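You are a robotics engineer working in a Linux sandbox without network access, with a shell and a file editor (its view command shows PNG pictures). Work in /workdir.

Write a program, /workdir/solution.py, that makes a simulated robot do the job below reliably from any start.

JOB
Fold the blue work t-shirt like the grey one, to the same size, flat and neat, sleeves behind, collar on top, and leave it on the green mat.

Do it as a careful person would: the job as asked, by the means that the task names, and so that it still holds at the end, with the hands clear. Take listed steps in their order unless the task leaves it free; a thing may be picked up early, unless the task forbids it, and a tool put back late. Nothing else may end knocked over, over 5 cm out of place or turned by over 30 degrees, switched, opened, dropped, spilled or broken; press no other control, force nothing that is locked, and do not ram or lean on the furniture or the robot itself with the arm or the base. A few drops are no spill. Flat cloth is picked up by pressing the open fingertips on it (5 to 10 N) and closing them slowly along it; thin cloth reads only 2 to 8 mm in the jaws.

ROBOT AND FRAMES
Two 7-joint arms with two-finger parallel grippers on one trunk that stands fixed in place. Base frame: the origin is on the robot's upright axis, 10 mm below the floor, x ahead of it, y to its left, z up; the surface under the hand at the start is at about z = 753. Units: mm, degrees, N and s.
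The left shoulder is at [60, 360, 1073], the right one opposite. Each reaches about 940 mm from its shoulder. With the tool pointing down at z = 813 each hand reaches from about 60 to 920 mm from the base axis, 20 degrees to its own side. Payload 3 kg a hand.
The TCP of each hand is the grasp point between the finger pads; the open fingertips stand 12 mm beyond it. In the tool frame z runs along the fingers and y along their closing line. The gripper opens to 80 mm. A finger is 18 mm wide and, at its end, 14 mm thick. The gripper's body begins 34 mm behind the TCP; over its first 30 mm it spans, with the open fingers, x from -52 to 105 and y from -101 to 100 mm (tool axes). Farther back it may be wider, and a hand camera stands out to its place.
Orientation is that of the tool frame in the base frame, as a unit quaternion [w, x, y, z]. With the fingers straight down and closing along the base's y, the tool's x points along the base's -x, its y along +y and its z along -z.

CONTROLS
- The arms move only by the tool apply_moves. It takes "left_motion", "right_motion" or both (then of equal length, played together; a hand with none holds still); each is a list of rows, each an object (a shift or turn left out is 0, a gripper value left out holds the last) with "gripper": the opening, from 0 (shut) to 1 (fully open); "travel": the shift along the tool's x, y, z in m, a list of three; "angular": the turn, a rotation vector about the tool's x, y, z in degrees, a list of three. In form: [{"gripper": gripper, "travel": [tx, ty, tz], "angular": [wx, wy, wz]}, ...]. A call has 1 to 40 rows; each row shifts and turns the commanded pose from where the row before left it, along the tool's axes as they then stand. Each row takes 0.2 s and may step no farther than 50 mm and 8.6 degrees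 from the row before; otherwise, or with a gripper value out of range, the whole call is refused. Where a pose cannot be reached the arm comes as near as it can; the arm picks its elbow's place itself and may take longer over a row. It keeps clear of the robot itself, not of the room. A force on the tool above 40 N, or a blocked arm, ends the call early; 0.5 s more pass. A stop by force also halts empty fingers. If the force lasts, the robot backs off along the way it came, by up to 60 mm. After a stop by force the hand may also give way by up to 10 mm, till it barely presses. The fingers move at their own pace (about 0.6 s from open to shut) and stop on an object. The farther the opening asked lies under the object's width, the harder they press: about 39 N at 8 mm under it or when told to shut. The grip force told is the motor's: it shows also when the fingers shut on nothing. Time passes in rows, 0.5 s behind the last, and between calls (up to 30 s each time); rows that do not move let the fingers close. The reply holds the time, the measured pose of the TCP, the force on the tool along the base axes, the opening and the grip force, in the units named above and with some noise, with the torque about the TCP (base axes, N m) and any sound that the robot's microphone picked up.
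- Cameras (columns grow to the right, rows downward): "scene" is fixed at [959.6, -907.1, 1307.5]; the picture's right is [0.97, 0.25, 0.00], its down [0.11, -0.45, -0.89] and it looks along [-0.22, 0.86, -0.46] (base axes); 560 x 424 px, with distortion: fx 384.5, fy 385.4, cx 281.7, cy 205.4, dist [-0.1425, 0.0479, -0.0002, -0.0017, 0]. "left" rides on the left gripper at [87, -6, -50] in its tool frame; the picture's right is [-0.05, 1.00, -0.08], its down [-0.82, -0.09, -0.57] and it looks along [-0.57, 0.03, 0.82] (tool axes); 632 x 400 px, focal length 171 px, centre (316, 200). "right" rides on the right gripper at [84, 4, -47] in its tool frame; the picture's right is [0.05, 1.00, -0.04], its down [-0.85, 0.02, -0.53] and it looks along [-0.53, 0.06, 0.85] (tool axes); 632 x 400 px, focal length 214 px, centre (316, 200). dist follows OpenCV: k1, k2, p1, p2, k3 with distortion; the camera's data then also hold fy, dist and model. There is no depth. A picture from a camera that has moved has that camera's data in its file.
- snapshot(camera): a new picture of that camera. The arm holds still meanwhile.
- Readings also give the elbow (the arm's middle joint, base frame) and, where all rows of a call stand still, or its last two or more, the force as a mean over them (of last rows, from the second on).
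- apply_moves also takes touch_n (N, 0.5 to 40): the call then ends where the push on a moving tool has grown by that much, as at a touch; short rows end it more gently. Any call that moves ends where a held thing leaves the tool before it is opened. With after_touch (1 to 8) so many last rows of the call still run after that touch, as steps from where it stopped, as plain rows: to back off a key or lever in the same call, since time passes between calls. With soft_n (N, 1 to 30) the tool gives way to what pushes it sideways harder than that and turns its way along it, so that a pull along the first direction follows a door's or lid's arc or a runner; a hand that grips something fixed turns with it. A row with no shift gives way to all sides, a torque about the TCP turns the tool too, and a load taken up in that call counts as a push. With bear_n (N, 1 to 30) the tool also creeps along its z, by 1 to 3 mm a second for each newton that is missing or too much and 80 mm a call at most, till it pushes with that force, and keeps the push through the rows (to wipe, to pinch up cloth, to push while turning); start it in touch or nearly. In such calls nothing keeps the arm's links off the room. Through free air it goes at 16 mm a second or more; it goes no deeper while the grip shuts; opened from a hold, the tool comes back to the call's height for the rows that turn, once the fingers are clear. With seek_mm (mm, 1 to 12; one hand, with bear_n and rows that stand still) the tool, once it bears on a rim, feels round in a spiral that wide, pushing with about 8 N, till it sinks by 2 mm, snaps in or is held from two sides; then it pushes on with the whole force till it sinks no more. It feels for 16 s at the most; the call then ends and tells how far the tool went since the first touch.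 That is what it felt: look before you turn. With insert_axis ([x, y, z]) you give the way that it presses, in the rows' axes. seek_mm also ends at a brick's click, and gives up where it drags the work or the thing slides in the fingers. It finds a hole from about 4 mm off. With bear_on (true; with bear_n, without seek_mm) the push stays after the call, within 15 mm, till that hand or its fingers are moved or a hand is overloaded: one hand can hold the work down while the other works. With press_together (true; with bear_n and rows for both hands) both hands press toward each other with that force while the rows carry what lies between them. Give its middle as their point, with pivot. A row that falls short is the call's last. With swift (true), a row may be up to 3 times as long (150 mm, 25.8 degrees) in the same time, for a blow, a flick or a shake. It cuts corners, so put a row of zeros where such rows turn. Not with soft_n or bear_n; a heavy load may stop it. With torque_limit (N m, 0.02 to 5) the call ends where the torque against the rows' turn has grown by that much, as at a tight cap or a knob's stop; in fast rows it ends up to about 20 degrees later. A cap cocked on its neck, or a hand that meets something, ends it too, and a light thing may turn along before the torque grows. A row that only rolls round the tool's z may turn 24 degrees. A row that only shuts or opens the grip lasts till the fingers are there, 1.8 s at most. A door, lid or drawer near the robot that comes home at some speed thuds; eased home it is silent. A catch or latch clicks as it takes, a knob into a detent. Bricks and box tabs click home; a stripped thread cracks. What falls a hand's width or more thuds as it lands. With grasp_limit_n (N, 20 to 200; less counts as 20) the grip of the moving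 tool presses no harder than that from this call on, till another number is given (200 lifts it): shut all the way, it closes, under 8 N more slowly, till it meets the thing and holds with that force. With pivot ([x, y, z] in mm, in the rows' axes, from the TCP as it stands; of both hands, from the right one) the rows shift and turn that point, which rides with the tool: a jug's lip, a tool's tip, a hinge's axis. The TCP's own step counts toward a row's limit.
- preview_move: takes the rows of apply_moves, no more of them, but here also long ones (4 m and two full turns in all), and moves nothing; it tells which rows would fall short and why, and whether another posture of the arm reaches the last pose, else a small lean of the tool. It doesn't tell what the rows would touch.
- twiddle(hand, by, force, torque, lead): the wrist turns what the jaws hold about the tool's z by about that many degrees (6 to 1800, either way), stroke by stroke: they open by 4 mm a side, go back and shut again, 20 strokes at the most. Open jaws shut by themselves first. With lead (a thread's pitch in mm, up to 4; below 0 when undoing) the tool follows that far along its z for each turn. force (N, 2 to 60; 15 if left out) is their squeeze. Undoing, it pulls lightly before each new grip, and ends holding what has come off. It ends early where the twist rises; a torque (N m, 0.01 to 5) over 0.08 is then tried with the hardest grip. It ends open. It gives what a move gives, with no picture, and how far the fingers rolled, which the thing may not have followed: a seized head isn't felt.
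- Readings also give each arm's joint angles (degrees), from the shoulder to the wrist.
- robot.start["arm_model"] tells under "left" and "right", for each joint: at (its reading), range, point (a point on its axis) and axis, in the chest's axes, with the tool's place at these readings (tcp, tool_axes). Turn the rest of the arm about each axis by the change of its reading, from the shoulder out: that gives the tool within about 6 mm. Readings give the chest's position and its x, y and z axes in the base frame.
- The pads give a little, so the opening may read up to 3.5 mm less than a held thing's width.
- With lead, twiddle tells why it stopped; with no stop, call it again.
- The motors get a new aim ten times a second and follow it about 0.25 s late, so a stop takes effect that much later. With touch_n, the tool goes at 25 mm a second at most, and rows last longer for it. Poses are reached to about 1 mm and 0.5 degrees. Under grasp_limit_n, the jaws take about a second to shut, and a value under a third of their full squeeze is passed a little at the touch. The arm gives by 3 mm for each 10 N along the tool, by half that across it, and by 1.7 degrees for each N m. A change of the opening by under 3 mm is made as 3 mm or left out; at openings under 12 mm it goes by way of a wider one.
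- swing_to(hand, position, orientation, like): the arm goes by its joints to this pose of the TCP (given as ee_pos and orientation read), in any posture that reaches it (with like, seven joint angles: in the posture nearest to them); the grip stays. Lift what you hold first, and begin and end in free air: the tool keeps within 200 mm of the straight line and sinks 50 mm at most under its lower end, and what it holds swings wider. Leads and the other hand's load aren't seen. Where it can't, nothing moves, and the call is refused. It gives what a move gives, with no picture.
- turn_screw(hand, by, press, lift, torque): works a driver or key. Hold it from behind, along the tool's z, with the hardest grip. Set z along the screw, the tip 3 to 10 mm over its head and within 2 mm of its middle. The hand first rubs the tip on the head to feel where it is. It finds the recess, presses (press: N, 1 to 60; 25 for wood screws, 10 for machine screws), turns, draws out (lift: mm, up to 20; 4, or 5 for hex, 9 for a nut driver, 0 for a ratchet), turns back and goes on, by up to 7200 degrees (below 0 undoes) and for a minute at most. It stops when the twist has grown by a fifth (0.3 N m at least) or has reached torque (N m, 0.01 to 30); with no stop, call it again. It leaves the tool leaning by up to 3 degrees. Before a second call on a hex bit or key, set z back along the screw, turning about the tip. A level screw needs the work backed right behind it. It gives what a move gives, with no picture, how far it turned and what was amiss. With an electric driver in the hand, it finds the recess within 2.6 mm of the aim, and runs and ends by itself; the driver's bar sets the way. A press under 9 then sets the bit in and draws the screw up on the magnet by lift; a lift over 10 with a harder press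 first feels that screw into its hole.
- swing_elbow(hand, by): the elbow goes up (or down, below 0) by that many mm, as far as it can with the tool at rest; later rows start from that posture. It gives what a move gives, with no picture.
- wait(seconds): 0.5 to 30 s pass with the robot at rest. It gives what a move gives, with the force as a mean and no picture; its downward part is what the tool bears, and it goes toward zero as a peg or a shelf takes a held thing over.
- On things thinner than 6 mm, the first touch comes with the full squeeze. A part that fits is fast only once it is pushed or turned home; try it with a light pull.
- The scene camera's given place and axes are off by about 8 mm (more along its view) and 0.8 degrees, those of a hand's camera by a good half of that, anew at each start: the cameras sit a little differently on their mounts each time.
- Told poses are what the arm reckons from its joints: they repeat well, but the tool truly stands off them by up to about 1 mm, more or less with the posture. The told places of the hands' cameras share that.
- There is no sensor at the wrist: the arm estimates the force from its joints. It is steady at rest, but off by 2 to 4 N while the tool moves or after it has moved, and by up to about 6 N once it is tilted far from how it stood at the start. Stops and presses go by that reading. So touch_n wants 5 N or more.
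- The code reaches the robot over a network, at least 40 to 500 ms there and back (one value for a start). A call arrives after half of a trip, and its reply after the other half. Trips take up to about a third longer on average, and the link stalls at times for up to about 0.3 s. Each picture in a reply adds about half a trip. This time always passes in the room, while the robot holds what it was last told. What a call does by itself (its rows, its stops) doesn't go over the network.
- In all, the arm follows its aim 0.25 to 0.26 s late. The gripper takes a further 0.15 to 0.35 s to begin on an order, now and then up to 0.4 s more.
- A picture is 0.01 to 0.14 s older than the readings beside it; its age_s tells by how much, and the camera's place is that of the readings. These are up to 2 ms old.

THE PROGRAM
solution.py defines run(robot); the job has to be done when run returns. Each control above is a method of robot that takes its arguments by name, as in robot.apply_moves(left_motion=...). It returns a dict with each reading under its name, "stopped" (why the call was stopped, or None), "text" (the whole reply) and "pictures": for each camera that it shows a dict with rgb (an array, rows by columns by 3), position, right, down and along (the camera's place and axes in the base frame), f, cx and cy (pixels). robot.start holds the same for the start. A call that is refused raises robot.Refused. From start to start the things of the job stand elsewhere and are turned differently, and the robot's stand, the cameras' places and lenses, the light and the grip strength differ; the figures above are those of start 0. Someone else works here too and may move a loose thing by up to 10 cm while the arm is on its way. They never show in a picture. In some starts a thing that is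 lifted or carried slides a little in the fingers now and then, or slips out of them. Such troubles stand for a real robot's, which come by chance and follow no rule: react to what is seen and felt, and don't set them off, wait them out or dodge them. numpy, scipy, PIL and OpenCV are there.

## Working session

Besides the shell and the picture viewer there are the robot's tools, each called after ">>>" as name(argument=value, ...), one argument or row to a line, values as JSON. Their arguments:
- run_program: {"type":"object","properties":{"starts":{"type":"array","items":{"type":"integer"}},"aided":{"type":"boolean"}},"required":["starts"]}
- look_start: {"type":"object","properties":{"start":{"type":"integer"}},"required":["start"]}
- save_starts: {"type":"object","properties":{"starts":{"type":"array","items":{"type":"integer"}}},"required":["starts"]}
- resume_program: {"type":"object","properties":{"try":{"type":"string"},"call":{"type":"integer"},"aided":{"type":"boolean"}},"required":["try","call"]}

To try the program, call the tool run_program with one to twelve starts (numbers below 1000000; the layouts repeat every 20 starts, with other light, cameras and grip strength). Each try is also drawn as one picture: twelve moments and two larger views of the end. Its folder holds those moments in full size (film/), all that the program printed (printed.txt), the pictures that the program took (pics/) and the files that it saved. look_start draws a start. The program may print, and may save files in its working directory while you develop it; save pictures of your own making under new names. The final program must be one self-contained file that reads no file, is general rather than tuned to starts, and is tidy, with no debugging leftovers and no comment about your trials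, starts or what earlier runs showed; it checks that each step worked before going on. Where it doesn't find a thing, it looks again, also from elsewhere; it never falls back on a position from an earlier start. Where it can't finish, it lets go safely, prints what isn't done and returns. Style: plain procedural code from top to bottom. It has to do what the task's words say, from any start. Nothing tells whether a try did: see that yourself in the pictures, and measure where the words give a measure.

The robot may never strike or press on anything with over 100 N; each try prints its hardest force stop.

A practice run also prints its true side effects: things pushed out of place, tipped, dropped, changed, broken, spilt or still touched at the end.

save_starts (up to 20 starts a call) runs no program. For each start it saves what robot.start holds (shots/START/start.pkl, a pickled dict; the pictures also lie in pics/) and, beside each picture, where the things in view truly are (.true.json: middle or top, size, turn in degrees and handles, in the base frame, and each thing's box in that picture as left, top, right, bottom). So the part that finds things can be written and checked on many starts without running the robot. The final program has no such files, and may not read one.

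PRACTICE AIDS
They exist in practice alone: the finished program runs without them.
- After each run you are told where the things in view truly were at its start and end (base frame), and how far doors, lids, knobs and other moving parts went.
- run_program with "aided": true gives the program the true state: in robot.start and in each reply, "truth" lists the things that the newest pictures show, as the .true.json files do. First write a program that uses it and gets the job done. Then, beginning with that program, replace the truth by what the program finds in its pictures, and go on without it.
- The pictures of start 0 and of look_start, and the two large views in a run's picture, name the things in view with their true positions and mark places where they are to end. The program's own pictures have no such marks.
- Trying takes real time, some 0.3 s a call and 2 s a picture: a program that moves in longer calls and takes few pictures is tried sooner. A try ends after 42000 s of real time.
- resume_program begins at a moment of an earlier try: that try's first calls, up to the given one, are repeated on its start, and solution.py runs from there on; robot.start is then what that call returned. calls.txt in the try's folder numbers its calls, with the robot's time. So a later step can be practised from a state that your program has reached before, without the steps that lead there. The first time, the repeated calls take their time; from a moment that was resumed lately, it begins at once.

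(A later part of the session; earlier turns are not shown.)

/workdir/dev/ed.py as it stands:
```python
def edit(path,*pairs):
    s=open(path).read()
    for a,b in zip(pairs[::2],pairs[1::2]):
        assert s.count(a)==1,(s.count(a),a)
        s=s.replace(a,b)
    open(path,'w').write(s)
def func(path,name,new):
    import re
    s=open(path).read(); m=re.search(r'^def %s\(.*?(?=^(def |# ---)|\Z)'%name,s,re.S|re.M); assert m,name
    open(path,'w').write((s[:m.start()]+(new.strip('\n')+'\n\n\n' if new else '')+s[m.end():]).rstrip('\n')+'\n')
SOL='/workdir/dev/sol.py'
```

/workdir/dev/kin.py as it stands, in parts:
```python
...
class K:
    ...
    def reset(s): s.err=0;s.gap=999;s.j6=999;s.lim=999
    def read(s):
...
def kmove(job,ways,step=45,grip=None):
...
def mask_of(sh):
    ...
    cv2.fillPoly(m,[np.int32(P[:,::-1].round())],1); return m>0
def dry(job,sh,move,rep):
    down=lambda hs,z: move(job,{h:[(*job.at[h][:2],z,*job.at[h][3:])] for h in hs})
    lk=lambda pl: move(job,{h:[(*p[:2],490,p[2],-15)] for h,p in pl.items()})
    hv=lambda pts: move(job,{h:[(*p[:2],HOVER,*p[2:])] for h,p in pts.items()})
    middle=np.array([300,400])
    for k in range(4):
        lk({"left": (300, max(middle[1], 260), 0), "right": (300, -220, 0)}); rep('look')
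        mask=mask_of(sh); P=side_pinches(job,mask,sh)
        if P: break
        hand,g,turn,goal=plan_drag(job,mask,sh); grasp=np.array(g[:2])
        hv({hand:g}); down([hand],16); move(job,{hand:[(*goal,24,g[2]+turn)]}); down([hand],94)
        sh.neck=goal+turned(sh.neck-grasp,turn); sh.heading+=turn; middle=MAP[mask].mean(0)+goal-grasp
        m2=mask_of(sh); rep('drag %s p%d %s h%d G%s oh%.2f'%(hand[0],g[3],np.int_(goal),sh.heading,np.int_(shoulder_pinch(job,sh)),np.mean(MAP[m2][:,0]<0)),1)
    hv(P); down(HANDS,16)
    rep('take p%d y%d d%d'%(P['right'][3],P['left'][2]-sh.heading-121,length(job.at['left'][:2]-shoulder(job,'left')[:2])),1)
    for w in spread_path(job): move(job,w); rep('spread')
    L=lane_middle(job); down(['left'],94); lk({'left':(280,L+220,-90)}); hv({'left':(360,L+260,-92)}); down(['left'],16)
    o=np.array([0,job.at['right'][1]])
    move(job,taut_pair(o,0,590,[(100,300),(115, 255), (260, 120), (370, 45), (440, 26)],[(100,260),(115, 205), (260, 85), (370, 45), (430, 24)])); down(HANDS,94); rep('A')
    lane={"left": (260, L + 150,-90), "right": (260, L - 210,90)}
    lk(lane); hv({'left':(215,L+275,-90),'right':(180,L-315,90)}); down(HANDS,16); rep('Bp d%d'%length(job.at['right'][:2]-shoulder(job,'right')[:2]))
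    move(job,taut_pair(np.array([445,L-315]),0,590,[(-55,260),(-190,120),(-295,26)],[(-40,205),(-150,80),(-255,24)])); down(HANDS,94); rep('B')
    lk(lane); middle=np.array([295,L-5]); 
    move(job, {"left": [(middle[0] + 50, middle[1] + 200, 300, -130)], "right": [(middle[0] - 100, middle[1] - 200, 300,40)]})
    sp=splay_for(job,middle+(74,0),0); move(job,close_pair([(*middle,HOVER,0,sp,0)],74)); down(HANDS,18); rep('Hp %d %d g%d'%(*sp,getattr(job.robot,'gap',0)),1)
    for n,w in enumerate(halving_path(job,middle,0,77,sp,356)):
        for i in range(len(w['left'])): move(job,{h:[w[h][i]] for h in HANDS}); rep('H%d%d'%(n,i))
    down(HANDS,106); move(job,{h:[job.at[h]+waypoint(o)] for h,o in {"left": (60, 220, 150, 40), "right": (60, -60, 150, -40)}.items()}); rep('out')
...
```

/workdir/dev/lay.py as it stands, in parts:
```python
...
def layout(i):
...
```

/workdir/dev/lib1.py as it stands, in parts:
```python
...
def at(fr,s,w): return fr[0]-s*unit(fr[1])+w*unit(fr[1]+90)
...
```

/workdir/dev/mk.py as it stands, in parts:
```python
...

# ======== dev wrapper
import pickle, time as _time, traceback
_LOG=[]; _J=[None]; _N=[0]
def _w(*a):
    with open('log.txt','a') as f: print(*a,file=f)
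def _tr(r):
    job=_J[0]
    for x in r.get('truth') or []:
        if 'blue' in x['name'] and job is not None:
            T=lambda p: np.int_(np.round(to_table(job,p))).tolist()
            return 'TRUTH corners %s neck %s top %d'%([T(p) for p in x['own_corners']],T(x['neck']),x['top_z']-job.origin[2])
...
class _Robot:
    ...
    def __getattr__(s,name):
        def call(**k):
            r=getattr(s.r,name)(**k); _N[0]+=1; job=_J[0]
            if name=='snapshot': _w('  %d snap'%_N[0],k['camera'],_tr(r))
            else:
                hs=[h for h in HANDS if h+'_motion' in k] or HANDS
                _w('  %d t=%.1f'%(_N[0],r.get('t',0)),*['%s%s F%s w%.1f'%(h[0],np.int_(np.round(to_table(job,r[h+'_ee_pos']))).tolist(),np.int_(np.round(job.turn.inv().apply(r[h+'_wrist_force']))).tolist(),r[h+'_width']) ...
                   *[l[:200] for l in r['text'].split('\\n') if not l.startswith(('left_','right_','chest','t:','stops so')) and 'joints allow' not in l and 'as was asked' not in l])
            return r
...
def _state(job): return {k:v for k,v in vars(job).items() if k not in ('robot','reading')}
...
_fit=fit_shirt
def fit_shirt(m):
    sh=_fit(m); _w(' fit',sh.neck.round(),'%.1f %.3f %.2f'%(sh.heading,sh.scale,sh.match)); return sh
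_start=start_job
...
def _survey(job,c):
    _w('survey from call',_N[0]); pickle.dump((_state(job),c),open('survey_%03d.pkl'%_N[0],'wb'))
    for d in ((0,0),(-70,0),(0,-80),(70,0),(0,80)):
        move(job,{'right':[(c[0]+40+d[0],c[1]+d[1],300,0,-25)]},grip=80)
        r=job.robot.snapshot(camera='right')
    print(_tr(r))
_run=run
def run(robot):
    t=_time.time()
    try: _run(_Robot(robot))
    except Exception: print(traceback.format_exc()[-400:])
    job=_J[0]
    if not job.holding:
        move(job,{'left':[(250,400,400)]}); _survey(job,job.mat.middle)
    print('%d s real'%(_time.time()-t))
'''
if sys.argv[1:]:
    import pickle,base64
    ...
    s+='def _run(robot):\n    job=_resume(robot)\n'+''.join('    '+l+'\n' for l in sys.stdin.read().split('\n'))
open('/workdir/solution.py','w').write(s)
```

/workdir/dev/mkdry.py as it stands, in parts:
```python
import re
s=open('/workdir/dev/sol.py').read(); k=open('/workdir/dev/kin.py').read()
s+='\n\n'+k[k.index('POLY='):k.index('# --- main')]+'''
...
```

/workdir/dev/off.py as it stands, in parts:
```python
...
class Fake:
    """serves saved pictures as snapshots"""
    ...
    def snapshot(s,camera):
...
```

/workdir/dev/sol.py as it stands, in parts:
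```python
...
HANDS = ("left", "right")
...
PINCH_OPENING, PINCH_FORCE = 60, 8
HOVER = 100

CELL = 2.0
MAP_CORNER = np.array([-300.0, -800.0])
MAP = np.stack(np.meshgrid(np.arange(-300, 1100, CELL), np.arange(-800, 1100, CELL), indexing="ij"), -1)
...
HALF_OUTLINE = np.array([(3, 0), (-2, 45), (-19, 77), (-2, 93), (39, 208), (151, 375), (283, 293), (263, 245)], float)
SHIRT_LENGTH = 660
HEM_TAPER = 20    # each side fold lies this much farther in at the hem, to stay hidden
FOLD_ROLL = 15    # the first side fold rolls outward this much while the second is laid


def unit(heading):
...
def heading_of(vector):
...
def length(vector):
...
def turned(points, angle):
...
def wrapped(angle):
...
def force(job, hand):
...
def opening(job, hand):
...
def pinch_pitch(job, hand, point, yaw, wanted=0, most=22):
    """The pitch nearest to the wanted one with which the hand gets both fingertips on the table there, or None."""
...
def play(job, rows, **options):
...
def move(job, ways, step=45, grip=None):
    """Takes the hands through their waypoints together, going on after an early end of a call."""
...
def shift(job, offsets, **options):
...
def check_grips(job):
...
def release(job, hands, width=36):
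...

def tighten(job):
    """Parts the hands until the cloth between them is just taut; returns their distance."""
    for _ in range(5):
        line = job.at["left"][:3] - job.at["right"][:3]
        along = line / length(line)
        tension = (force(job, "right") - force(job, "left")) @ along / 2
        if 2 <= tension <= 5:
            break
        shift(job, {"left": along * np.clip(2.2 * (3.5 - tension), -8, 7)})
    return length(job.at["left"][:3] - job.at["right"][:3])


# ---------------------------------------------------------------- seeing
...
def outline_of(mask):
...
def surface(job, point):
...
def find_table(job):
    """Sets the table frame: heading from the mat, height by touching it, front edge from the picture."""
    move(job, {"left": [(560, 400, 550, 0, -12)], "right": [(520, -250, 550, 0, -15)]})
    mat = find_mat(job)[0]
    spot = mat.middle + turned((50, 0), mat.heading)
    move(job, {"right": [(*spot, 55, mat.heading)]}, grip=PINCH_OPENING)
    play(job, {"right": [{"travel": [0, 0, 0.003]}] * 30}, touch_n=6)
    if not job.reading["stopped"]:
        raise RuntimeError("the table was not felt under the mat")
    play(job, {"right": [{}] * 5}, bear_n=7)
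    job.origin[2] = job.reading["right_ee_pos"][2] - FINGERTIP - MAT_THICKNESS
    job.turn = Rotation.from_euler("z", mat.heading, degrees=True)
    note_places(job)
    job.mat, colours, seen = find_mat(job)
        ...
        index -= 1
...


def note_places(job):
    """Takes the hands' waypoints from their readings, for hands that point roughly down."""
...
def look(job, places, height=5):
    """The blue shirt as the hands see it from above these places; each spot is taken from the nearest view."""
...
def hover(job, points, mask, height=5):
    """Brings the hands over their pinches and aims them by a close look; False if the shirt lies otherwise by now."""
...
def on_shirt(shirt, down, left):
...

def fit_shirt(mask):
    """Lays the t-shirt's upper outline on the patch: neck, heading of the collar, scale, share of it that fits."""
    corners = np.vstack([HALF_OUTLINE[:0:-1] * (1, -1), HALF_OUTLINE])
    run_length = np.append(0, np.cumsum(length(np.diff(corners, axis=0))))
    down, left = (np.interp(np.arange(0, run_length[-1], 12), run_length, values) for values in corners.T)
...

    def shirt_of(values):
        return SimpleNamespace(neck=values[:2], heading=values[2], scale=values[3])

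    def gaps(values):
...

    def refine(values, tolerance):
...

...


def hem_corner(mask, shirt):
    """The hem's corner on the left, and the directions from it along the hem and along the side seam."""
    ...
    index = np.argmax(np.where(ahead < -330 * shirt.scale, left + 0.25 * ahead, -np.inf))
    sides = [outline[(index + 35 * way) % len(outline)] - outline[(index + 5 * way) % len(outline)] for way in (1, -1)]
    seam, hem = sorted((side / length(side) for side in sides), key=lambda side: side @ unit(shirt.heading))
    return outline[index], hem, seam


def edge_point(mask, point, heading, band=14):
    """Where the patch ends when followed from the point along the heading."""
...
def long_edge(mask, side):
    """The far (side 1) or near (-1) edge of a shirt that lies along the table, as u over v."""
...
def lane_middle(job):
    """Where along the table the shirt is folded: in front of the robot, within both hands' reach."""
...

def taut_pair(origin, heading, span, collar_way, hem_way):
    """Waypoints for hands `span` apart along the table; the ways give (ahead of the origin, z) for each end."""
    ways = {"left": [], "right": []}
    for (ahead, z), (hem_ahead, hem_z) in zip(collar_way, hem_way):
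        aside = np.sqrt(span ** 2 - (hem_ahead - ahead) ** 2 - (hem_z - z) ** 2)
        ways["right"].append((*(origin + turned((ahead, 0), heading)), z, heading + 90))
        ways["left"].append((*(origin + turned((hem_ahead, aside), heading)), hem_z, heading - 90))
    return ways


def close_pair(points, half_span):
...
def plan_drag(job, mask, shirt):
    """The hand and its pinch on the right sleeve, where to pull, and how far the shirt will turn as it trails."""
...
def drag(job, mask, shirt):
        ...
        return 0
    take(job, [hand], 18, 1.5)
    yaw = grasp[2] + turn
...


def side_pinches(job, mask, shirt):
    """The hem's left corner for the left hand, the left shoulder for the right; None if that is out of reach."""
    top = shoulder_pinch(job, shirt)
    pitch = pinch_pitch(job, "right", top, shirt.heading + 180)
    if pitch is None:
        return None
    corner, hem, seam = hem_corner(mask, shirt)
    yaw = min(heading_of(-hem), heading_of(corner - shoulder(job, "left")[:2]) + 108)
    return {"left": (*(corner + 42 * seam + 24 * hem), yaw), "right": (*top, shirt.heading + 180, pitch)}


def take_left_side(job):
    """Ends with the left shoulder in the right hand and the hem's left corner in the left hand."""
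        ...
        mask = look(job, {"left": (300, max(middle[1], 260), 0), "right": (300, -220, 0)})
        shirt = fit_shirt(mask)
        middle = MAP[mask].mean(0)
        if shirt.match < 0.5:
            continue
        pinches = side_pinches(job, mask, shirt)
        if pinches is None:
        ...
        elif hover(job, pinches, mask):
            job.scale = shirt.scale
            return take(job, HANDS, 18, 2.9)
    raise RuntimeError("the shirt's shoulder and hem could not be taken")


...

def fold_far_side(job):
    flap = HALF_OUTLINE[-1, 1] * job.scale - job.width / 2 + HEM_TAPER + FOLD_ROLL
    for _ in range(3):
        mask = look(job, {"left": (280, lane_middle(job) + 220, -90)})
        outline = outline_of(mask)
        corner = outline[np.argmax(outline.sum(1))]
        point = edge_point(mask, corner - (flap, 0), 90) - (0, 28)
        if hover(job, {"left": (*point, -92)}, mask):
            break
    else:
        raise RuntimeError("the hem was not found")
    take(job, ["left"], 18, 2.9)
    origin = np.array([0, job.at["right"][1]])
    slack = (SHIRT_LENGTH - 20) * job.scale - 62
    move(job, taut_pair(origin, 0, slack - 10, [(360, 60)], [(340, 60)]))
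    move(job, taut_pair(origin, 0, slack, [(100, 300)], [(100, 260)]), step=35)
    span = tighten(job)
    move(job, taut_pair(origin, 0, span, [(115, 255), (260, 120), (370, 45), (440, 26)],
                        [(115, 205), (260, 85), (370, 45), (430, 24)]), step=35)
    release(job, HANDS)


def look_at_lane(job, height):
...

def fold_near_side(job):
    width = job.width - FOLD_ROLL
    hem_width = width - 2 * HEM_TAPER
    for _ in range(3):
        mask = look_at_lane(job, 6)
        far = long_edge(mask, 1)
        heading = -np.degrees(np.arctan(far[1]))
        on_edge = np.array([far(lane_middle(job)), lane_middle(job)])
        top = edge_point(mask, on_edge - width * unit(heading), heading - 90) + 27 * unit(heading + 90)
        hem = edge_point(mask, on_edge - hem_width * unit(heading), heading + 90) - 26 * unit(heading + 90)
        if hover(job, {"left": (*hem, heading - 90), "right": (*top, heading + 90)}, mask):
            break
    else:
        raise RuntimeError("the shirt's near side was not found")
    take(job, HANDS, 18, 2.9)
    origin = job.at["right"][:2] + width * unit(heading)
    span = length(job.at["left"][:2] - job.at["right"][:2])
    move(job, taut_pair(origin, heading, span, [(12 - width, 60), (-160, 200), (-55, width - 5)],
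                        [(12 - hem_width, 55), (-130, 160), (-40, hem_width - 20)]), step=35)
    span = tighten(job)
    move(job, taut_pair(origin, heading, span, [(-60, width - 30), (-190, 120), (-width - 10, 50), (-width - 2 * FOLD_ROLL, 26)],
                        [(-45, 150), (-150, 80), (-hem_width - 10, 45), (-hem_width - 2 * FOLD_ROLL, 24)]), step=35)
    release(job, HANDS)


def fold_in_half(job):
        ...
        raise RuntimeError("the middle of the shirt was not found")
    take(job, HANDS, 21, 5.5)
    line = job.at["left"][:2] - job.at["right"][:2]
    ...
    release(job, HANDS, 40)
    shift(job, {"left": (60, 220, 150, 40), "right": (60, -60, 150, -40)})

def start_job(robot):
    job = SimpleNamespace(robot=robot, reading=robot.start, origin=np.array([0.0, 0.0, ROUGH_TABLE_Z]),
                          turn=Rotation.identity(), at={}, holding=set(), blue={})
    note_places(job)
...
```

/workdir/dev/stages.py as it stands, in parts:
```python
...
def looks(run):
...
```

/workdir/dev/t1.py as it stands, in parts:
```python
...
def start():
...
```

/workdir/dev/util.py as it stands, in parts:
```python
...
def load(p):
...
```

View /workdir/pics/t.png

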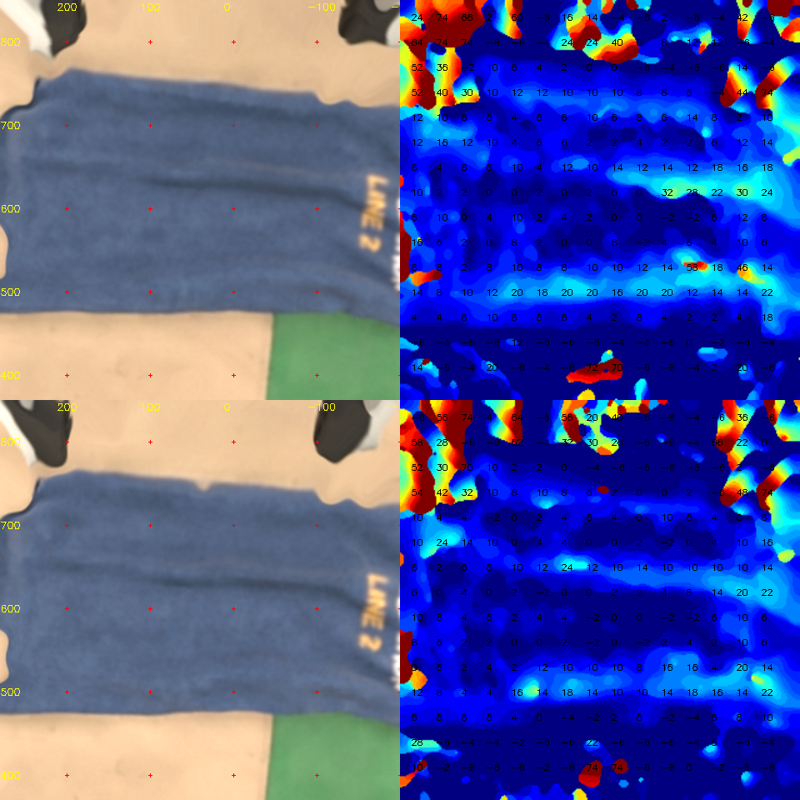

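```bash
cd /workdir/dev && python3 - <<'E'
from ed import *
edit(SOL,'''HEM_TAPER = 20    # each side fold lies this much farther in at the hem, to stay hidden
FOLD_ROLL = 15    # the first side fold rolls outward this much while the second is laid
''','''FOLD_ROLL = 18    # a side fold settles this far outside the line that was pinched
HEM_TAPER = 10    # each side fold lies this much farther in at the hem, to stay hidden
EDGE_INSET = 24   # a pinch lies this far from the cloth's edge
EASE = 12         # the hands come this much nearer before they let go, or the cloth snaps back
CORNER = (34, 22, 48)
''')
func(SOL,'pinch','''
def pinch(job, hands, height, width):
    """Presses the hovering hands on the cloth and shuts them along it."""
    move(job, {hand: [(*job.at[hand][:2], surface(job, job.at[hand][:2]) + z, *job.at[hand][3:])
                      for z in (height + 12, height)] for hand in hands}, grip=width)
    for _ in range(3):
        play(job, {hand: [{"gripper": width / 80}] * 3 for hand in hands}, bear_n=PINCH_FORCE)
        if all(force(job, hand)[2] > 3.5 for hand in hands):
            break
    stages = [*np.linspace(width, 18, 4)[1:], 0]
    for _ in range(4):
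        play(job, {hand: [{"gripper": stage / 80} for stage in stages] for hand in hands},
             bear_n=PINCH_FORCE, grasp_limit_n=100)
        widest = max(opening(job, hand) for hand in hands)
        if not job.reading["stopped"] and widest < 14:
            break
        stages = [stage for stage in stages if stage < widest - 4] or [0]
''')
func(SOL,'take','''
def take(job, least, height=18, width=PINCH_OPENING):
    """Pinches until each hand holds its `least` mm of cloth, each new try a little farther from the cloth's edge."""
    pinch(job, list(least), height, width)
    for _ in range(3):
        empty = [hand for hand in least if opening(job, hand) < least[hand]]
        if not empty:
            break
        release(job, empty, PINCH_OPENING)
        shift(job, {hand: 5 * unit(job.at[hand][3]) for hand in empty})
        pinch(job, empty, height, PINCH_OPENING)
    job.holding |= set(least)
    check_grips(job)
''')
func(SOL,'tighten','''
def tighten(job):
    """Moves the left hand until the cloth between the hands is just taut; returns their distance."""
    for _ in range(4):
        line = job.at["left"][:3] - job.at["right"][:3]
        along = line / length(line)
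        tension = (force(job, "right") - force(job, "left")) @ along / 2
        if 1.5 <= tension <= 4:
            break
        shift(job, {"left": along * np.clip(2.5 * (3 - tension), -8, 7)})
    return length(job.at["left"][:3] - job.at["right"][:3])
''')
edit(SOL,'''    move(job, {"right": [(*spot, 55, mat.heading)]}, grip=PINCH_OPENING)
    play(job, {"right": [{"travel": [0, 0, 0.003]}] * 30}, touch_n=6)
    if not job.reading["stopped"]:
        raise''','''    move(job, {"right": [(*spot, 50, mat.heading)]}, grip=PINCH_OPENING)
    for _ in range(2):
        play(job, {"right": [{"travel": [0, 0, 0.0012]}] * 40}, touch_n=6)
        if job.reading["stopped"] or force(job, "right")[2] > 6:
            break
    else:
        raise''',
'''def fit_shirt(mask):
    """Lays the t-shirt's upper outline on the patch: neck, heading of the collar, scale, share of it that fits."""
    corners = np.vstack([HALF_OUTLINE[:0:-1] * (1, -1), HALF_OUTLINE])
''','''def fit_shirt(mask, scale=None):
    """Lays the t-shirt's upper outline on the patch: neck, heading of the collar, scale, share of it that fits.

    With a known scale the right sleeve is left out, which may have been crumpled by then.
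    """
    corners = np.vstack([HALF_OUTLINE[3 if scale else None:0:-1] * (1, -1), HALF_OUTLINE])
''','''heading=values[2], scale=values[3])''','''heading=values[2], scale=scale or values[3])''',
'take(job, [hand], 18, 1.5)','take(job, {hand: ONE_LAYER})',
'HOVER = 100\n','ONE_LAYER, TWO_LAYERS, FOUR_LAYERS = 1.5, 2.9, 5.5\nHOVER = 100\n',
'take(job, HANDS, 21, 5.5)','take(job, dict.fromkeys(HANDS, FOUR_LAYERS), 21)',
'holding=set(), blue={})','holding=set(), blue={}, scale=None)')
func(SOL,'spread_path','')
func(SOL,'shoulder_pinch','''
def fold_line(job):
    """How far from the shirt's middle the shoulders are pinched."""
    return job.width / 2 - FOLD_ROLL


def shoulder_pinch(job, shirt):
    left = fold_line(job) / shirt.scale
    return on_shirt(shirt, np.interp(left, *HALF_OUTLINE[3:6].T[::-1]) + EDGE_INSET, left)
''')
func(SOL,'side_pinches','''
def side_pinches(job, mask, shirt):
    """The hem's left corner for the left hand, the left shoulder for the right; None if that is out of reach."""
    top = shoulder_pinch(job, shirt)
    pitch = pinch_pitch(job, "right", top, shirt.heading + 180)
    if pitch is None:
        return None
    corner, hem, seam = hem_corner(mask, shirt)
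    yaw = wrapped(heading_of(seam) + 90) - 90
    return {"left": (*(corner + CORNER[0] * hem + CORNER[1] * seam), yaw), "right": (*top, shirt.heading + 180, pitch)}
''')
edit(SOL,'''        shirt = fit_shirt(mask)
        middle = MAP[mask].mean(0)
        if shirt.match < 0.5:
            continue
''','''        shirt = fit_shirt(mask, job.scale)
        middle = MAP[mask].mean(0)
        if shirt.match < 0.5:
            continue
        job.scale = shirt.scale
''','''            job.scale = shirt.scale
            return take(job, HANDS, 18, 2.9)
''','''            return take(job, {"left": TWO_LAYERS, "right": ONE_LAYER}, width=CORNER[2])
''')
func(SOL,'spread','''
def nominal_span(job):
    return (SHIRT_LENGTH - 14) * job.scale - 2 * EDGE_INSET


def spread(job):
    """Hangs the shirt from its left side and draws it flat over the table's edge; the right hand keeps its hold."""
    left, right = (job.at[hand] for hand in HANDS)
    collar = lane_middle(job) - 315
    hem = collar + nominal_span(job) - 15
    move(job, {"left": [(*left[:2], 80, left[3]), (120, hem, 380, -125), (-20, hem, 600, -90)],
               "right": [(*right[:2], 60, right[3]), (200, collar + 75, 300, 115), (-20, collar, 520, 90)]}, step=35)
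    span = tighten(job)
    move(job, taut_pair(np.array([0, collar]), 0, span, [(-20, 400), (345, 40), (380, 26)],
                        [(-20, 480), (375, 100), (465, 24)]), step=35)
    release(job, ["left"], 45)
''')
func(SOL,'taut_pair','''
def taut_pair(origin, heading, span, collar_way, hem_way):
    """Waypoints for hands `span` apart, less at the table top; the ways give (ahead of the origin, z) for each end."""
    ways = {"left": [], "right": []}
    for (ahead, z), (hem_ahead, hem_z) in zip(collar_way, hem_way):
        aside = np.sqrt((span - EASE * (hem_z < 30)) ** 2 - (hem_ahead - ahead) ** 2 - (hem_z - z) ** 2)
        ways["right"].append((*(origin + turned((ahead, 0), heading)), z, heading + 90))
        ways["left"].append((*(origin + turned((hem_ahead, aside), heading)), hem_z, heading - 90))
    return ways
''')
func(SOL,'fold_far_side','''
def fold_far_side(job):
    for _ in range(3):
        mask = look(job, {"left": (280, lane_middle(job) + 220, -90)})
        outline = outline_of(mask)
        middle = np.mean([outline[np.argmax(outline @ (way, 1))] for way in (1, -1)], axis=0)
        point = edge_point(mask, middle + (fold_line(job) - HEM_TAPER, 0), 90) - (0, EDGE_INSET)
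        if hover(job, {"left": (*point, -92)}, mask):
            break
    else:
        raise RuntimeError("the hem was not found")
    take(job, {"left": TWO_LAYERS})
    origin = np.array([0, job.at["right"][1]])
    slack = min(job.at["left"][1] - origin[1], nominal_span(job) - 8)
    move(job, taut_pair(origin, 0, slack, [(360, 60), (100, 300)], [(340, 60), (100, 260)]), step=35)
    span = tighten(job)
    move(job, taut_pair(origin, 0, span, [(115, 255), (260, 120), (370, 45), (435, 26)],
                        [(115, 205), (260, 85), (370, 45), (435 - HEM_TAPER, 24)]), step=35)
    release(job, HANDS)
''')
func(SOL,'fold_near_side','''
def fold_near_side(job):
    width = 2 * fold_line(job)
    hem_width = width - 2 * HEM_TAPER
    for _ in range(3):
        mask = look_at_lane(job, 6)
        far = long_edge(mask, 1)
        heading = -np.degrees(np.arctan(far[1]))
        on_edge = np.array([far(lane_middle(job)), lane_middle(job)])
        top = edge_point(mask, on_edge - width * unit(heading), heading - 90) + EDGE_INSET * unit(heading + 90)
        hem = edge_point(mask, on_edge - hem_width * unit(heading), heading + 90) - EDGE_INSET * unit(heading + 90)
        if hover(job, {"left": (*hem, heading - 90), "right": (*top, heading + 90)}, mask):
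            break
    else:
        raise RuntimeError("the shirt's near side was not found")
    take(job, {"left": TWO_LAYERS, "right": ONE_LAYER})
    origin = job.at["right"][:2] + width * unit(heading)
    span = length(job.at["left"][:2] - job.at["right"][:2]) + 4
    move(job, taut_pair(origin, heading, span, [(12 - width, 60), (-145, 195), (-35, width)],
                        [(12 - hem_width, 55), (-130, 160), (-30, hem_width - 20)]), step=35)
    move(job, taut_pair(origin, heading, span, [(-40, width - 25), (-170, 115), (-width, 45), (-width - 14, 26)],
                        [(-35, 150), (-140, 80), (-hem_width, 42), (-hem_width - 14, 24)]), step=35)
    release(job, HANDS)
''')
E
python3 - <<'E'
# kinematic check now runs the real steps on a fake world
s=open('/workdir/dev/kin.py').read()
s=s[:s.index('def dry(')]+'''
W=SimpleNamespace()
def poly(P):
    m=np.zeros(MAP.shape[:2],'u1'); P=(np.array(P,float)-MAP_CORNER)/CELL
    cv2.fillPoly(m,[np.int32(P[:,::-1].round())],1); return m>0
def rect(job,u0,u1):
    L=lane_middle(job); return poly([(u0,L-365),(u1,L-365),(u1,L+290),(u0,L+290)])
def klook(job,places,height=5):
    sol.move(job,{h:[(*p[:2],490,p[2],-15)] for h,p in places.items()}); return W.mask()
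def khover(job,pts,mask,height=5):
    sol.move(job,{h:[(*p[:2],HOVER,*p[2:])] for h,p in pts.items()}); return True
def ktake(job,least,*a,**k): sol.move(job,{h:[(*job.at[h][:2],16,*job.at[h][3:])] for h in least})
sol.look=klook; sol.hover=khover; sol.take=ktake; sol.play=lambda *a,**k:None
sol.tighten=lambda job: length(job.at["left"][:3]-job.at["right"][:3])+10
sol.fit_shirt=lambda m,s=None: W.sh
drag0=sol.drag
def kdrag(job,mask,sh):
    hand,g,turn,goal=plan_drag(job,mask,sh); r=drag0(job,mask,sh)
    W.sh=SimpleNamespace(neck=goal+turned(sh.neck-g[:2],turn),heading=sh.heading+turn,scale=1,match=1); out.append('drag %s %s'%(hand[0],np.int_(goal))); return r
sol.drag=kdrag
def rmove(job,ways,*a,**kw):
    k=job.robot; k.reset(); kmove(job,ways)
    if k.err>3 or k.gap<14 or k.lim<1:
        f=sys._getframe(1); n=[]
        while f and len(n)<2: n.append('%s:%d'%(f.f_code.co_name,f.f_lineno)); f=f.f_back
        out.append('%s [e%d g%d l%d]'%('<'.join(n),k.err,k.gap,k.lim))
sol.move=rmove
if __name__=='__main__':
  for i in (map(int,sys.argv[1:]) if sys.argv[1:] else range(20)):
    L=layout(i); k=K()
    job=SimpleNamespace(robot=k,reading=k.read(),origin=np.r_[L['edge']*unit(L['a']),L['z']],turn=Rotation.from_euler('z',L['a'],degrees=True),at={},holding=set(),width=284,length=356,scale=None,mat=SimpleNamespace(middle=L['mat'],heading=0,size=np.array([430,440.])))
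    note_places(job); out=[]
    W.sh=SimpleNamespace(neck=L['neck'],heading=L['yaw'],scale=1,match=1); W.mask=lambda: mask_of(W.sh)
    take_left_side(job); spread(job)
    W.mask=lambda: rect(job,15,490); fold_far_side(job)
    W.mask=lambda: rect(job,70,445); fold_near_side(job)
    W.mask=lambda: rect(job,175,438); fold_in_half(job)
    print(i,'; '.join(out))
'''
open('/workdir/dev/kin.py','w').write(s)
E
python3 kin.py
cat > t_fit.py <<'E'
from off import *
import stages,pickle,re
for run in sorted(glob.glob('/workdir/runs/024*')):
    st=pickle.load(open(sorted(glob.glob(run+'/state_*.pkl'))[-1],'rb')); sc=None
    for stage,n,cs,l in stages.looks(run):
        if stage not in('drag','take_left_side'): continue
        job=SimpleNamespace(reading={},**st); job.robot=Fake(job); job.robot.q={h:[c['file']] for h,c in zip(HANDS,cs)}
        m=look(job,{h:(300,c['position'][1],0) for h,c in zip(HANDS,cs)}); sh=fit_shirt(m,sc); sc=sh.scale
        P=np.array(re.findall(r'\[(-?\d+), (-?\d+), -?\d+\]',l),float)
        print(run[-7:],(sh.neck-P[4]).round(),(on_shirt(sh,131,362)-P[3]).round(),'%.1f %.3f %.2f'%(sh.heading,sh.scale,sh.match),(hem_corner(m,sh)[0]-P[0]).round(),[round(heading_of(x)) for x in hem_corner(m,sh)[1:]])
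E
python3 t_fit.py
```

```text
0 drag l [  40 -333]; drag r [  40 -393]
1 drag r [ 120 -260]
2 drag r [ 100 -335]
3 drag r [ 120 -535]
4 drag r [ 100 -245]; shift:187<fold_in_half:687 [e0 g112 l0]
5 drag l [  40 -361]
6 drag r [  80 -418]
7 drag r [ 100 -327]
8 drag r [ 120 -258]; shift:187<fold_in_half:687 [e0 g109 l0]
9 drag r [ 100 -433]
10 drag l [  40 -290]; drag r [  60 -370]
11 drag r [ 120 -263]
12 drag r [ 140 -279]
13 drag r [ 100 -432]
14 drag r [ 100 -262]; shift:187<fold_in_half:687 [e0 g111 l0]
15 drag r [ 120 -390]
16 drag r [  80 -474]
17 drag l [  40 -358]
18 drag r [ 100 -362]
19 drag r [ 140 -242]; ktake:38<fold_in_half:682 [e0 g29 l0]; shift:187<fold_in_half:687 [e0 g111 l0]
_start1 [-8. -5.] [ -9. -13.] 0.4 0.982 0.97 [ -2. -22.] [-55, -149]
_start1 [-405.  103.] [-288. -620.] -175.6 0.982 0.56 [ 143. -571.] [-137, 55]
start10 [-7. -4.] [-3. -2.] 5.0 1.002 0.89 [  0. -10.] [-49, -143]
start10 [ 2. -5.] [-2. -1.] -35.1 1.002 1.00 [-7. -6.] [-92, 176]
start10 [  0. -15.] [-0.  0.] -30.8 1.002 0.94 [-6. -6.] [-84, -176]
start17 [-13.  -2.] [-14.  -3.] 5.5 0.999 0.93 [ -7. -11.] [-49, -143]
start17 [-1. -9.] [-4. -3.] -32.9 0.999 1.00 [-14.  -8.] [-90, 178]
_start8 [-0.  1.] [-2.  1.] 1.3 1.002 1.00 [  0. -13.] [-54, -146]
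_start8 [-1. -5.] [ 4. -2.] -27.9 1.002 0.98 [-4. -8.] [-82, -172]
```

```bash
cd /workdir/dev && python3 - <<'E'
from ed import *
edit(SOL,'''    middle = MAP[mask].mean(0)
    guesses = sorted((np.array([*(middle + 250 * unit(heading)), heading, 1.0]) for heading in range(-180, 180, 8)),
                     key=lambda values: np.minimum(abs(gaps(values)), 60).sum())
    best = min((refine(refine(guess, 25).x, 4) for guess in guesses[:6]), key=lambda fit: fit.cost)
''','''    middle = MAP[mask].mean(0)
    guesses = sorted((np.array([*neck, wrapped(heading_of(neck - middle) + turn), 1.0])
                      for neck in outline_of(mask)[::10] for turn in range(-42, 43, 6)),
                     key=lambda values: np.minimum(abs(gaps(values)), 40).sum())
    best = min((refine(refine(guess, 15).x, 4) for guess in guesses[:8]), key=lambda fit: fit.cost)
''','''    sides = [outline[(index + 35 * way) % len(outline)] - outline[(index + 5 * way) % len(outline)] for way in (1, -1)]
    seam, hem = sorted((side / length(side) for side in sides), key=lambda side: side @ unit(shirt.heading))
    return outline[index], hem, seam
''','''    middles, sides = [], []
    for way in (1, -1):
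        points = np.take(outline, index + way * np.arange(7, 35), axis=0, mode="wrap")
        middles.append(points.mean(0))
        sides.append(unit(heading_of(points[14:].mean(0) - points[:14].mean(0))))
    corner = middles[0] + sides[0] * np.linalg.lstsq(np.transpose(sides), middles[1] - middles[0], rcond=0.2)[0][0]
    seam, hem = sorted(sides, key=lambda side: side @ unit(shirt.heading))
    return corner, hem, seam
''','''    shift(job, {"left": (60, 220, 150, 40), "right": (60, -60, 150, -40)})''','''    shift(job, {"left": (80, 240, 150, 40), "right": (130, -40, 150, -40)})''')
edit('mk.py',"hs=[h for h in HANDS if h+'_motion' in k] or HANDS","hs=[h for h in HANDS if h+'_motion' in k or h in job.holding] or HANDS",
'''_run=run
''','''def _strip(job):
    c=np.array([300,lane_middle(job)-35]); _w('survey from call',_N[0]); pickle.dump((_state(job),c),open('strip_%03d.pkl'%_N[0],'wb'))
    for d in ((0,0),(-70,0),(0,-70),(60,0),(0,70)):
        move(job,{'right':[(c[0]-20+d[0],c[1]-190+d[1],300,90,-20)],'left':[(c[0]-20+d[0],c[1]+190+d[1],300,-90,-20)]},grip=80)
        for h in HANDS: job.robot.snapshot(camera=h)
_half=fold_in_half
def fold_in_half(job):
    _strip(job); return _half(job)
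_run=run
''',"    t=_time.time()\n","    t=_time.time(); _variant(robot)\n",
"if sys.argv[1:]:","""import pickle
s+='_STARTS=%r\\n'%[[round(float(x)) for x in (*r['left_ee_pos'][:2],*r['right_ee_pos'][:2])] for r in (pickle.load(open('/workdir/shots/%d/start.pkl'%i,'rb')) for i in range(20))]
s+='''def _variant(robot):
    r=robot.start; i=int(np.argmin(length(np.array(_STARTS)-[*r['left_ee_pos'][:2],*r['right_ee_pos'][:2]])))
    v=%s.get(i,{}) if not %r else {}
    globals().update(v); _w('variant',i,v)
'''%(open('/workdir/dev/variants.txt').read().strip(),bool(sys.argv[1:]))
if sys.argv[1:]:""")
E
python3 t_fit.py; python3 - <<'E'
import pickle
for i in range(6):
    r=pickle.load(open('/workdir/shots/%d/start.pkl'%i,'rb')); print(r['left_ee_pos'],r['right_ee_pos'])
E
```

```text
_start1 [-8. -5.] [ -9. -13.] 0.4 0.982 0.97 [ -3. -20.] [-55, -147]
_start1 [-1. -5.] [-4. -8.] -25.3 0.982 0.98 [ -6. -14.] [-81, -173]
start10 [-7. -4.] [-3. -2.] 5.0 1.002 0.89 [-3. -8.] [-50, -141]
start10 [ 2. -5.] [-2. -1.] -35.1 1.002 1.00 [-6. -5.] [-91, 178]
start10 [  0. -15.] [-0.  0.] -30.7 1.002 0.94 [-6. -5.] [-84, -176]
start17 [-13.  -2.] [-14.  -3.] 5.5 0.999 0.93 [-11.  -8.] [-50, -142]
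start17 [-1. -9.] [-4. -3.] -32.9 0.999 1.00 [-14.  -8.] [-89, 176]
_start8 [-0.  1.] [-2.  1.] 1.3 1.002 1.00 [ -2. -10.] [-54, -146]
_start8 [-1. -5.] [ 4. -2.] -27.9 1.002 0.98 [-4. -8.] [-83, -174]
[622.2, 316.1, 1091.4] [662.6, -149.7, 1085.2]
[472.6, 259.3, 1020.1] [597.8, -208.6, 1028.9]
[568.3, 306.9, 1020.2] [505.1, -196.5, 1050.1]
[568.0, 311.9, 986.3] [577.3, -144.1, 1017.6]
[515.5, 291.3, 985.0] [686.5, -132.5, 1018.1]
[422.5, 415.8, 1040.0] [408.0, -45.7, 1067.3]
```

```bash
cd /workdir/dev && sed -i 's/^CORNER = .*/CORNER = (30, 20, 48)/' sol.py && echo "{2:dict(HEM_TAPER=20),3:dict(HEM_TAPER=20),4:dict(HEM_TAPER=0),5:dict(HEM_TAPER=0),13:dict(CORNER=(36,20,58)),19:dict(CORNER=(36,20,58))}" > variants.txt && python3 mk.py && python3 -c "
import sys; sys.path.insert(0,'/workdir'); import solution"
```

```text
(no output)
```

>>> run_program(
  starts=[0,1,2,3,4,5,13,19],
  aided=true,
)

```text
start 0: the program ran to its end; ended at 40 s after 24 calls; force stops 0; side effects: none; picture: runs/026_start0/film.png
truly, at the start (base frame, mm): green mat top [629.0, -207.0, 753.0], turned -80.0 degrees; blue work t-shirt middle [614.0, 451.0, 753.0], its own corners (two of the hem, then the upper outer ends) [[423.0, 731.0, 752.0], [751.0, 367.0, 758.0], [799.0, 99.0, 751.0], [674.0, 812.0, 751.0]], the middle of its top edge [866.0, 478.0, 752.0], 75% lying open
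truly, at the end (base frame, mm): green mat top [629.0, -207.0, 753.0], turned -80.0 degrees; blue work t-shirt middle [614.0, 451.0, 753.0], its own corners (two of the hem, then the upper outer ends) [[423.0, 731.0, 752.0], [751.0, 367.0, 758.0], [799.0, 99.0, 751.0], [674.0, 812.0, 751.0]], the middle of its top edge [866.0, 478.0, 752.0], 75% lying open
  File "solution.py", line 772, in run
    try: _run(_Robot(robot))
         ~~~~^^^^^^^^^^^^^^^
  File "solution.py", line 707, in run
    take_left_side(job)
    ~~~~~~~~~~~~~~^^^^^
  File "solution.py", line 743, in g
    out=f(job,*a,**k)
  File "solution.py", line 594, in take_left_side
    shirt = fit_shirt(mask, job.scale)
TypeError: fit_shirt() takes 1 positional argument but 2 were given

TRUTH corners [[192, 646, 2], [451, 231, 8], [452, -41, 1], [453, 683, 1]] neck [584, 320, 2] top 16
25 s real

start 1: the program ran to its end; ended at 40 s after 24 calls; force stops 0; side effects: none; picture: runs/026_start1/film.png
truly, at the start (base frame, mm): green mat top [501.0, -274.0, 750.0], turned -96.0 degrees; blue work t-shirt middle [604.0, 376.0, 751.0], its own corners (two of the hem, then the upper outer ends) [[496.0, 698.0, 749.0], [713.0, 258.0, 755.0], [686.0, -14.0, 748.0], [760.0, 706.0, 748.0]], the middle of its top edge [853.0, 333.0, 749.0], 75% lying open
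truly, at the end (base frame, mm): green mat top [501.0, -274.0, 750.0], turned -96.0 degrees; blue work t-shirt middle [604.0, 376.0, 751.0], its own corners (two of the hem, then the upper outer ends) [[496.0, 698.0, 749.0], [713.0, 258.0, 755.0], [686.0, -14.0, 748.0], [760.0, 706.0, 748.0]], the middle of its top edge [853.0, 333.0, 749.0], 75% lying open
  File "solution.py", line 772, in run
    try: _run(_Robot(robot))
         ~~~~^^^^^^^^^^^^^^^
  File "solution.py", line 707, in run
    take_left_side(job)
    ~~~~~~~~~~~~~~^^^^^
  File "solution.py", line 743, in g
    out=f(job,*a,**k)
  File "solution.py", line 594, in take_left_side
    shirt = fit_shirt(mask, job.scale)
TypeError: fit_shirt() takes 1 positional argument but 2 were given

TRUTH corners [[120, 744, 1], [380, 328, 7], [380, 55, 0], [381, 779, 0]] neck [511, 417, 1] top 17
24 s real

start 2: the program ran to its end; ended at 38 s after 24 calls; force stops 0; side effects: none; picture: runs/026_start2/film.png
truly, at the start (base frame, mm): green mat top [519.0, -269.0, 739.0], turned -87.0 degrees; blue work t-shirt middle [609.0, 381.0, 739.0], its own corners (two of the hem, then the upper outer ends) [[483.0, 696.0, 738.0], [725.0, 269.0, 744.0], [713.0, -2.0, 737.0], [745.0, 720.0, 737.0]], the middle of its top edge [861.0, 353.0, 737.0], 74% lying open
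truly, at the end (base frame, mm): green mat top [519.0, -269.0, 739.0], turned -87.0 degrees; blue work t-shirt middle [609.0, 381.0, 739.0], its own corners (two of the hem, then the upper outer ends) [[483.0, 696.0, 738.0], [725.0, 269.0, 744.0], [713.0, -2.0, 737.0], [745.0, 720.0, 737.0]], the middle of its top edge [861.0, 353.0, 737.0], 74% lying open
  File "solution.py", line 772, in run
    try: _run(_Robot(robot))
         ~~~~^^^^^^^^^^^^^^^
  File "solution.py", line 707, in run
    take_left_side(job)
    ~~~~~~~~~~~~~~^^^^^
  File "solution.py", line 743, in g
    out=f(job,*a,**k)
  File "solution.py", line 594, in take_left_side
    shirt = fit_shirt(mask, job.scale)
TypeError: fit_shirt() takes 1 positional argument but 2 were given

TRUTH corners [[251, 673, 2], [473, 235, 8], [448, -35, 1], [514, 684, 1]] neck [613, 312, 1] top 16
26 s real

start 3: the program ran to its end; ended at 33 s after 24 calls; force stops 0; side effects: none; picture: runs/026_start3/film.png
truly, at the start (base frame, mm): green mat top [622.0, -221.0, 750.0], turned -77.0 degrees; blue work t-shirt middle [518.0, 462.0, 750.0], its own corners (two of the hem, then the upper outer ends) [[316.0, 734.0, 749.0], [658.0, 383.0, 755.0], [717.0, 117.0, 748.0], [564.0, 824.0, 748.0]], the middle of its top edge [768.0, 498.0, 748.0], 75% lying open
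truly, at the end (base frame, mm): green mat top [622.0, -221.0, 750.0], turned -77.0 degrees; blue work t-shirt middle [518.0, 462.0, 750.0], its own corners (two of the hem, then the upper outer ends) [[316.0, 734.0, 749.0], [658.0, 383.0, 755.0], [717.0, 117.0, 748.0], [564.0, 824.0, 748.0]], the middle of its top edge [768.0, 498.0, 748.0], 75% lying open
  File "solution.py", line 772, in run
    try: _run(_Robot(robot))
         ~~~~^^^^^^^^^^^^^^^
  File "solution.py", line 707, in run
    take_left_side(job)
    ~~~~~~~~~~~~~~^^^^^
  File "solution.py", line 743, in g
    out=f(job,*a,**k)
  File "solution.py", line 594, in take_left_side
    shirt = fit_shirt(mask, job.scale)
TypeError: fit_shirt() takes 1 positional argument but 2 were given

TRUTH corners [[157, 643, 2], [410, 223, 8], [407, -49, 1], [418, 674, 1]] neck [543, 310, 1] top 16
23 s real

start 4: the program ran to its end; ended at 29 s after 24 calls; force stops 0; side effects: none; picture: runs/026_start4/film.png
truly, at the start (base frame, mm): green mat top [475.0, -225.0, 752.0], turned -90.0 degrees; blue work t-shirt middle [582.0, 461.0, 752.0], its own corners (two of the hem, then the upper outer ends) [[385.0, 737.0, 751.0], [721.0, 380.0, 757.0], [775.0, 113.0, 750.0], [634.0, 823.0, 750.0]], the middle of its top edge [833.0, 493.0, 750.0], 75% lying open; folded grey t-shirt middle [917.0, -293.0, 759.0], turned -93.0 degrees
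truly, at the end (base frame, mm): green mat top [475.0, -225.0, 752.0], turned -90.0 degrees; blue work t-shirt middle [582.0, 461.0, 752.0], its own corners (two of the hem, then the upper outer ends) [[385.0, 737.0, 751.0], [721.0, 380.0, 757.0], [775.0, 113.0, 750.0], [634.0, 823.0, 750.0]], the middle of its top edge [833.0, 493.0, 750.0], 75% lying open
  File "solution.py", line 772, in run
    try: _run(_Robot(robot))
         ~~~~^^^^^^^^^^^^^^^
  File "solution.py", line 707, in run
    take_left_side(job)
    ~~~~~~~~~~~~~~^^^^^
  File "solution.py", line 743, in g
    out=f(job,*a,**k)
  File "solution.py", line 594, in take_left_side
    shirt = fit_shirt(mask, job.scale)
TypeError: fit_shirt() takes 1 positional argument but 2 were given

TRUTH corners [[134, 740, 2], [472, 385, 8], [528, 119, 1], [382, 828, 1]] neck [583, 499, 1] top 16
21 s real

start 5: the program ran to its end; ended at 34 s after 24 calls; force stops 0; side effects: none; picture: runs/026_start5/film.png
truly, at the start (base frame, mm): green mat top [595.0, -70.0, 741.0], turned -75.0 degrees; blue work t-shirt middle [506.0, 561.0, 742.0], its own corners (two of the hem, then the upper outer ends) [[301.0, 831.0, 740.0], [647.0, 484.0, 746.0], [709.0, 218.0, 739.0], [548.0, 924.0, 739.0]], the middle of its top edge [756.0, 600.0, 740.0], 75% lying open
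truly, at the end (base frame, mm): green mat top [595.0, -70.0, 741.0], turned -75.0 degrees; blue work t-shirt middle [506.0, 561.0, 742.0], its own corners (two of the hem, then the upper outer ends) [[301.0, 831.0, 740.0], [647.0, 484.0, 746.0], [709.0, 218.0, 739.0], [548.0, 924.0, 739.0]], the middle of its top edge [756.0, 600.0, 740.0], 75% lying open
  File "solution.py", line 772, in run
    try: _run(_Robot(robot))
         ~~~~^^^^^^^^^^^^^^^
  File "solution.py", line 707, in run
    take_left_side(job)
    ~~~~~~~~~~~~~~^^^^^
  File "solution.py", line 743, in g
    out=f(job,*a,**k)
  File "solution.py", line 594, in take_left_side
    shirt = fit_shirt(mask, job.scale)
TypeError: fit_shirt() takes 1 positional argument but 2 were given

TRUTH corners [[183, 727, 1], [429, 303, 7], [421, 30, 0], [445, 754, 0]] neck [564, 388, 1] top 17
24 s real

start 13: the program ran to its end; ended at 36 s after 24 calls; force stops 0; side effects: none; picture: runs/026_start13/film.png
truly, at the start (base frame, mm): green mat top [574.0, -372.0, 737.0], turned -90.0 degrees; blue work t-shirt middle [634.0, 320.0, 738.0], its own corners (two of the hem, then the upper outer ends) [[473.0, 618.0, 736.0], [762.0, 222.0, 742.0], [782.0, -50.0, 735.0], [731.0, 672.0, 735.0]], the middle of its top edge [888.0, 321.0, 736.0], 75% lying open
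truly, at the end (base frame, mm): green mat top [574.0, -372.0, 737.0], turned -90.0 degrees; blue work t-shirt middle [634.0, 320.0, 738.0], its own corners (two of the hem, then the upper outer ends) [[473.0, 618.0, 736.0], [762.0, 222.0, 742.0], [782.0, -50.0, 735.0], [731.0, 672.0, 735.0]], the middle of its top edge [888.0, 321.0, 736.0], 75% lying open
  File "solution.py", line 772, in run
    try: _run(_Robot(robot))
         ~~~~^^^^^^^^^^^^^^^
  File "solution.py", line 707, in run
    take_left_side(job)
    ~~~~~~~~~~~~~~^^^^^
  File "solution.py", line 743, in g
    out=f(job,*a,**k)
  File "solution.py", line 594, in take_left_side
    shirt = fit_shirt(mask, job.scale)
TypeError: fit_shirt() takes 1 positional argument but 2 were given

TRUTH corners [[133, 618, 2], [422, 222, 8], [442, -50, 1], [391, 672, 1]] neck [548, 321, 2] top 16
25 s real

start 19: the program ran to its end; ended at 52 s after 25 calls; force stops 0; side effects: none; picture: runs/026_start19/film.png
truly, at the start (base frame, mm): green mat top [429.0, -473.0, 734.0], turned -101.0 degrees; blue work t-shirt middle [623.0, 182.0, 735.0], its own corners (two of the hem, then the upper outer ends) [[554.0, 514.0, 733.0], [718.0, 52.0, 739.0], [659.0, -215.0, 732.0], [817.0, 492.0, 732.0]], the middle of its top edge [866.0, 110.0, 733.0], 75% lying open
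truly, at the end (base frame, mm): green mat top [429.0, -473.0, 734.0], turned -101.0 degrees; blue work t-shirt middle [623.0, 182.0, 735.0], its own corners (two of the hem, then the upper outer ends) [[554.0, 514.0, 733.0], [718.0, 52.0, 739.0], [659.0, -215.0, 732.0], [817.0, 492.0, 732.0]], the middle of its top edge [866.0, 110.0, 733.0], 75% lying open
  File "solution.py", line 772, in run
    try: _run(_Robot(robot))
         ~~~~^^^^^^^^^^^^^^^
  File "solution.py", line 707, in run
    take_left_side(job)
    ~~~~~~~~~~~~~~^^^^^
  File "solution.py", line 743, in g
    out=f(job,*a,**k)
  File "solution.py", line 594, in take_left_side
    shirt = fit_shirt(mask, job.scale)
TypeError: fit_shirt() takes 1 positional argument but 2 were given

TRUTH corners [[153, 617, 2], [408, 198, 8], [405, -75, 1], [415, 649, 1]] neck [541, 285, 2] top 16
31 s real
```

```bash
cd /workdir/dev && python3 - <<'E'
from ed import *
edit('mk.py','def fit_shirt(m):\n    sh=_fit(m)','def fit_shirt(*a):\n    sh=_fit(*a)','print(traceback.format_exc()[-400:])','_w(traceback.format_exc()); print(traceback.format_exc()[-120:])',"    print(_tr(r))\n","    print(_tr(r)[-6:])\n")
E
python3 mk.py; cat > t_wrap.py <<'E'
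import kin,sol,sys,os
from kin import *
src=open('/workdir/solution.py').read(); os.chdir('/tmp')
exec(src[src.index('# ======== dev wrapper'):],sol.__dict__)
kin.K.snapshot=lambda s,camera: {}
for i in (0,4,19):
    L=layout(i); k=K()
    job=SimpleNamespace(robot=k,reading=k.read(),origin=np.r_[L['edge']*unit(L['a']),L['z']],turn=Rotation.from_euler('z',L['a'],degrees=True),at={},holding=set(),width=284,length=356,scale=None,mat=SimpleNamespace(middle=L['mat'],heading=0,size=np.array([430,440.])))
    note_places(job); kin.out=out=[]
    W.sh=SimpleNamespace(neck=L['neck'],heading=L['yaw'],scale=1,match=1); W.mask=lambda: mask_of(W.sh)
    sol.take_left_side(job); sol.spread(job)
    W.mask=lambda: rect(job,15,490); sol.fold_far_side(job)
    W.mask=lambda: rect(job,70,445); sol.fold_near_side(job)
    W.mask=lambda: rect(job,175,438); sol.fold_in_half(job)
    print(i,'; '.join(out))
E
python3 t_wrap.py
```

```text
0 drag l [  40 -333]; drag r [  40 -393]
4 drag r [ 100 -245]
19 drag r [ 140 -242]
```

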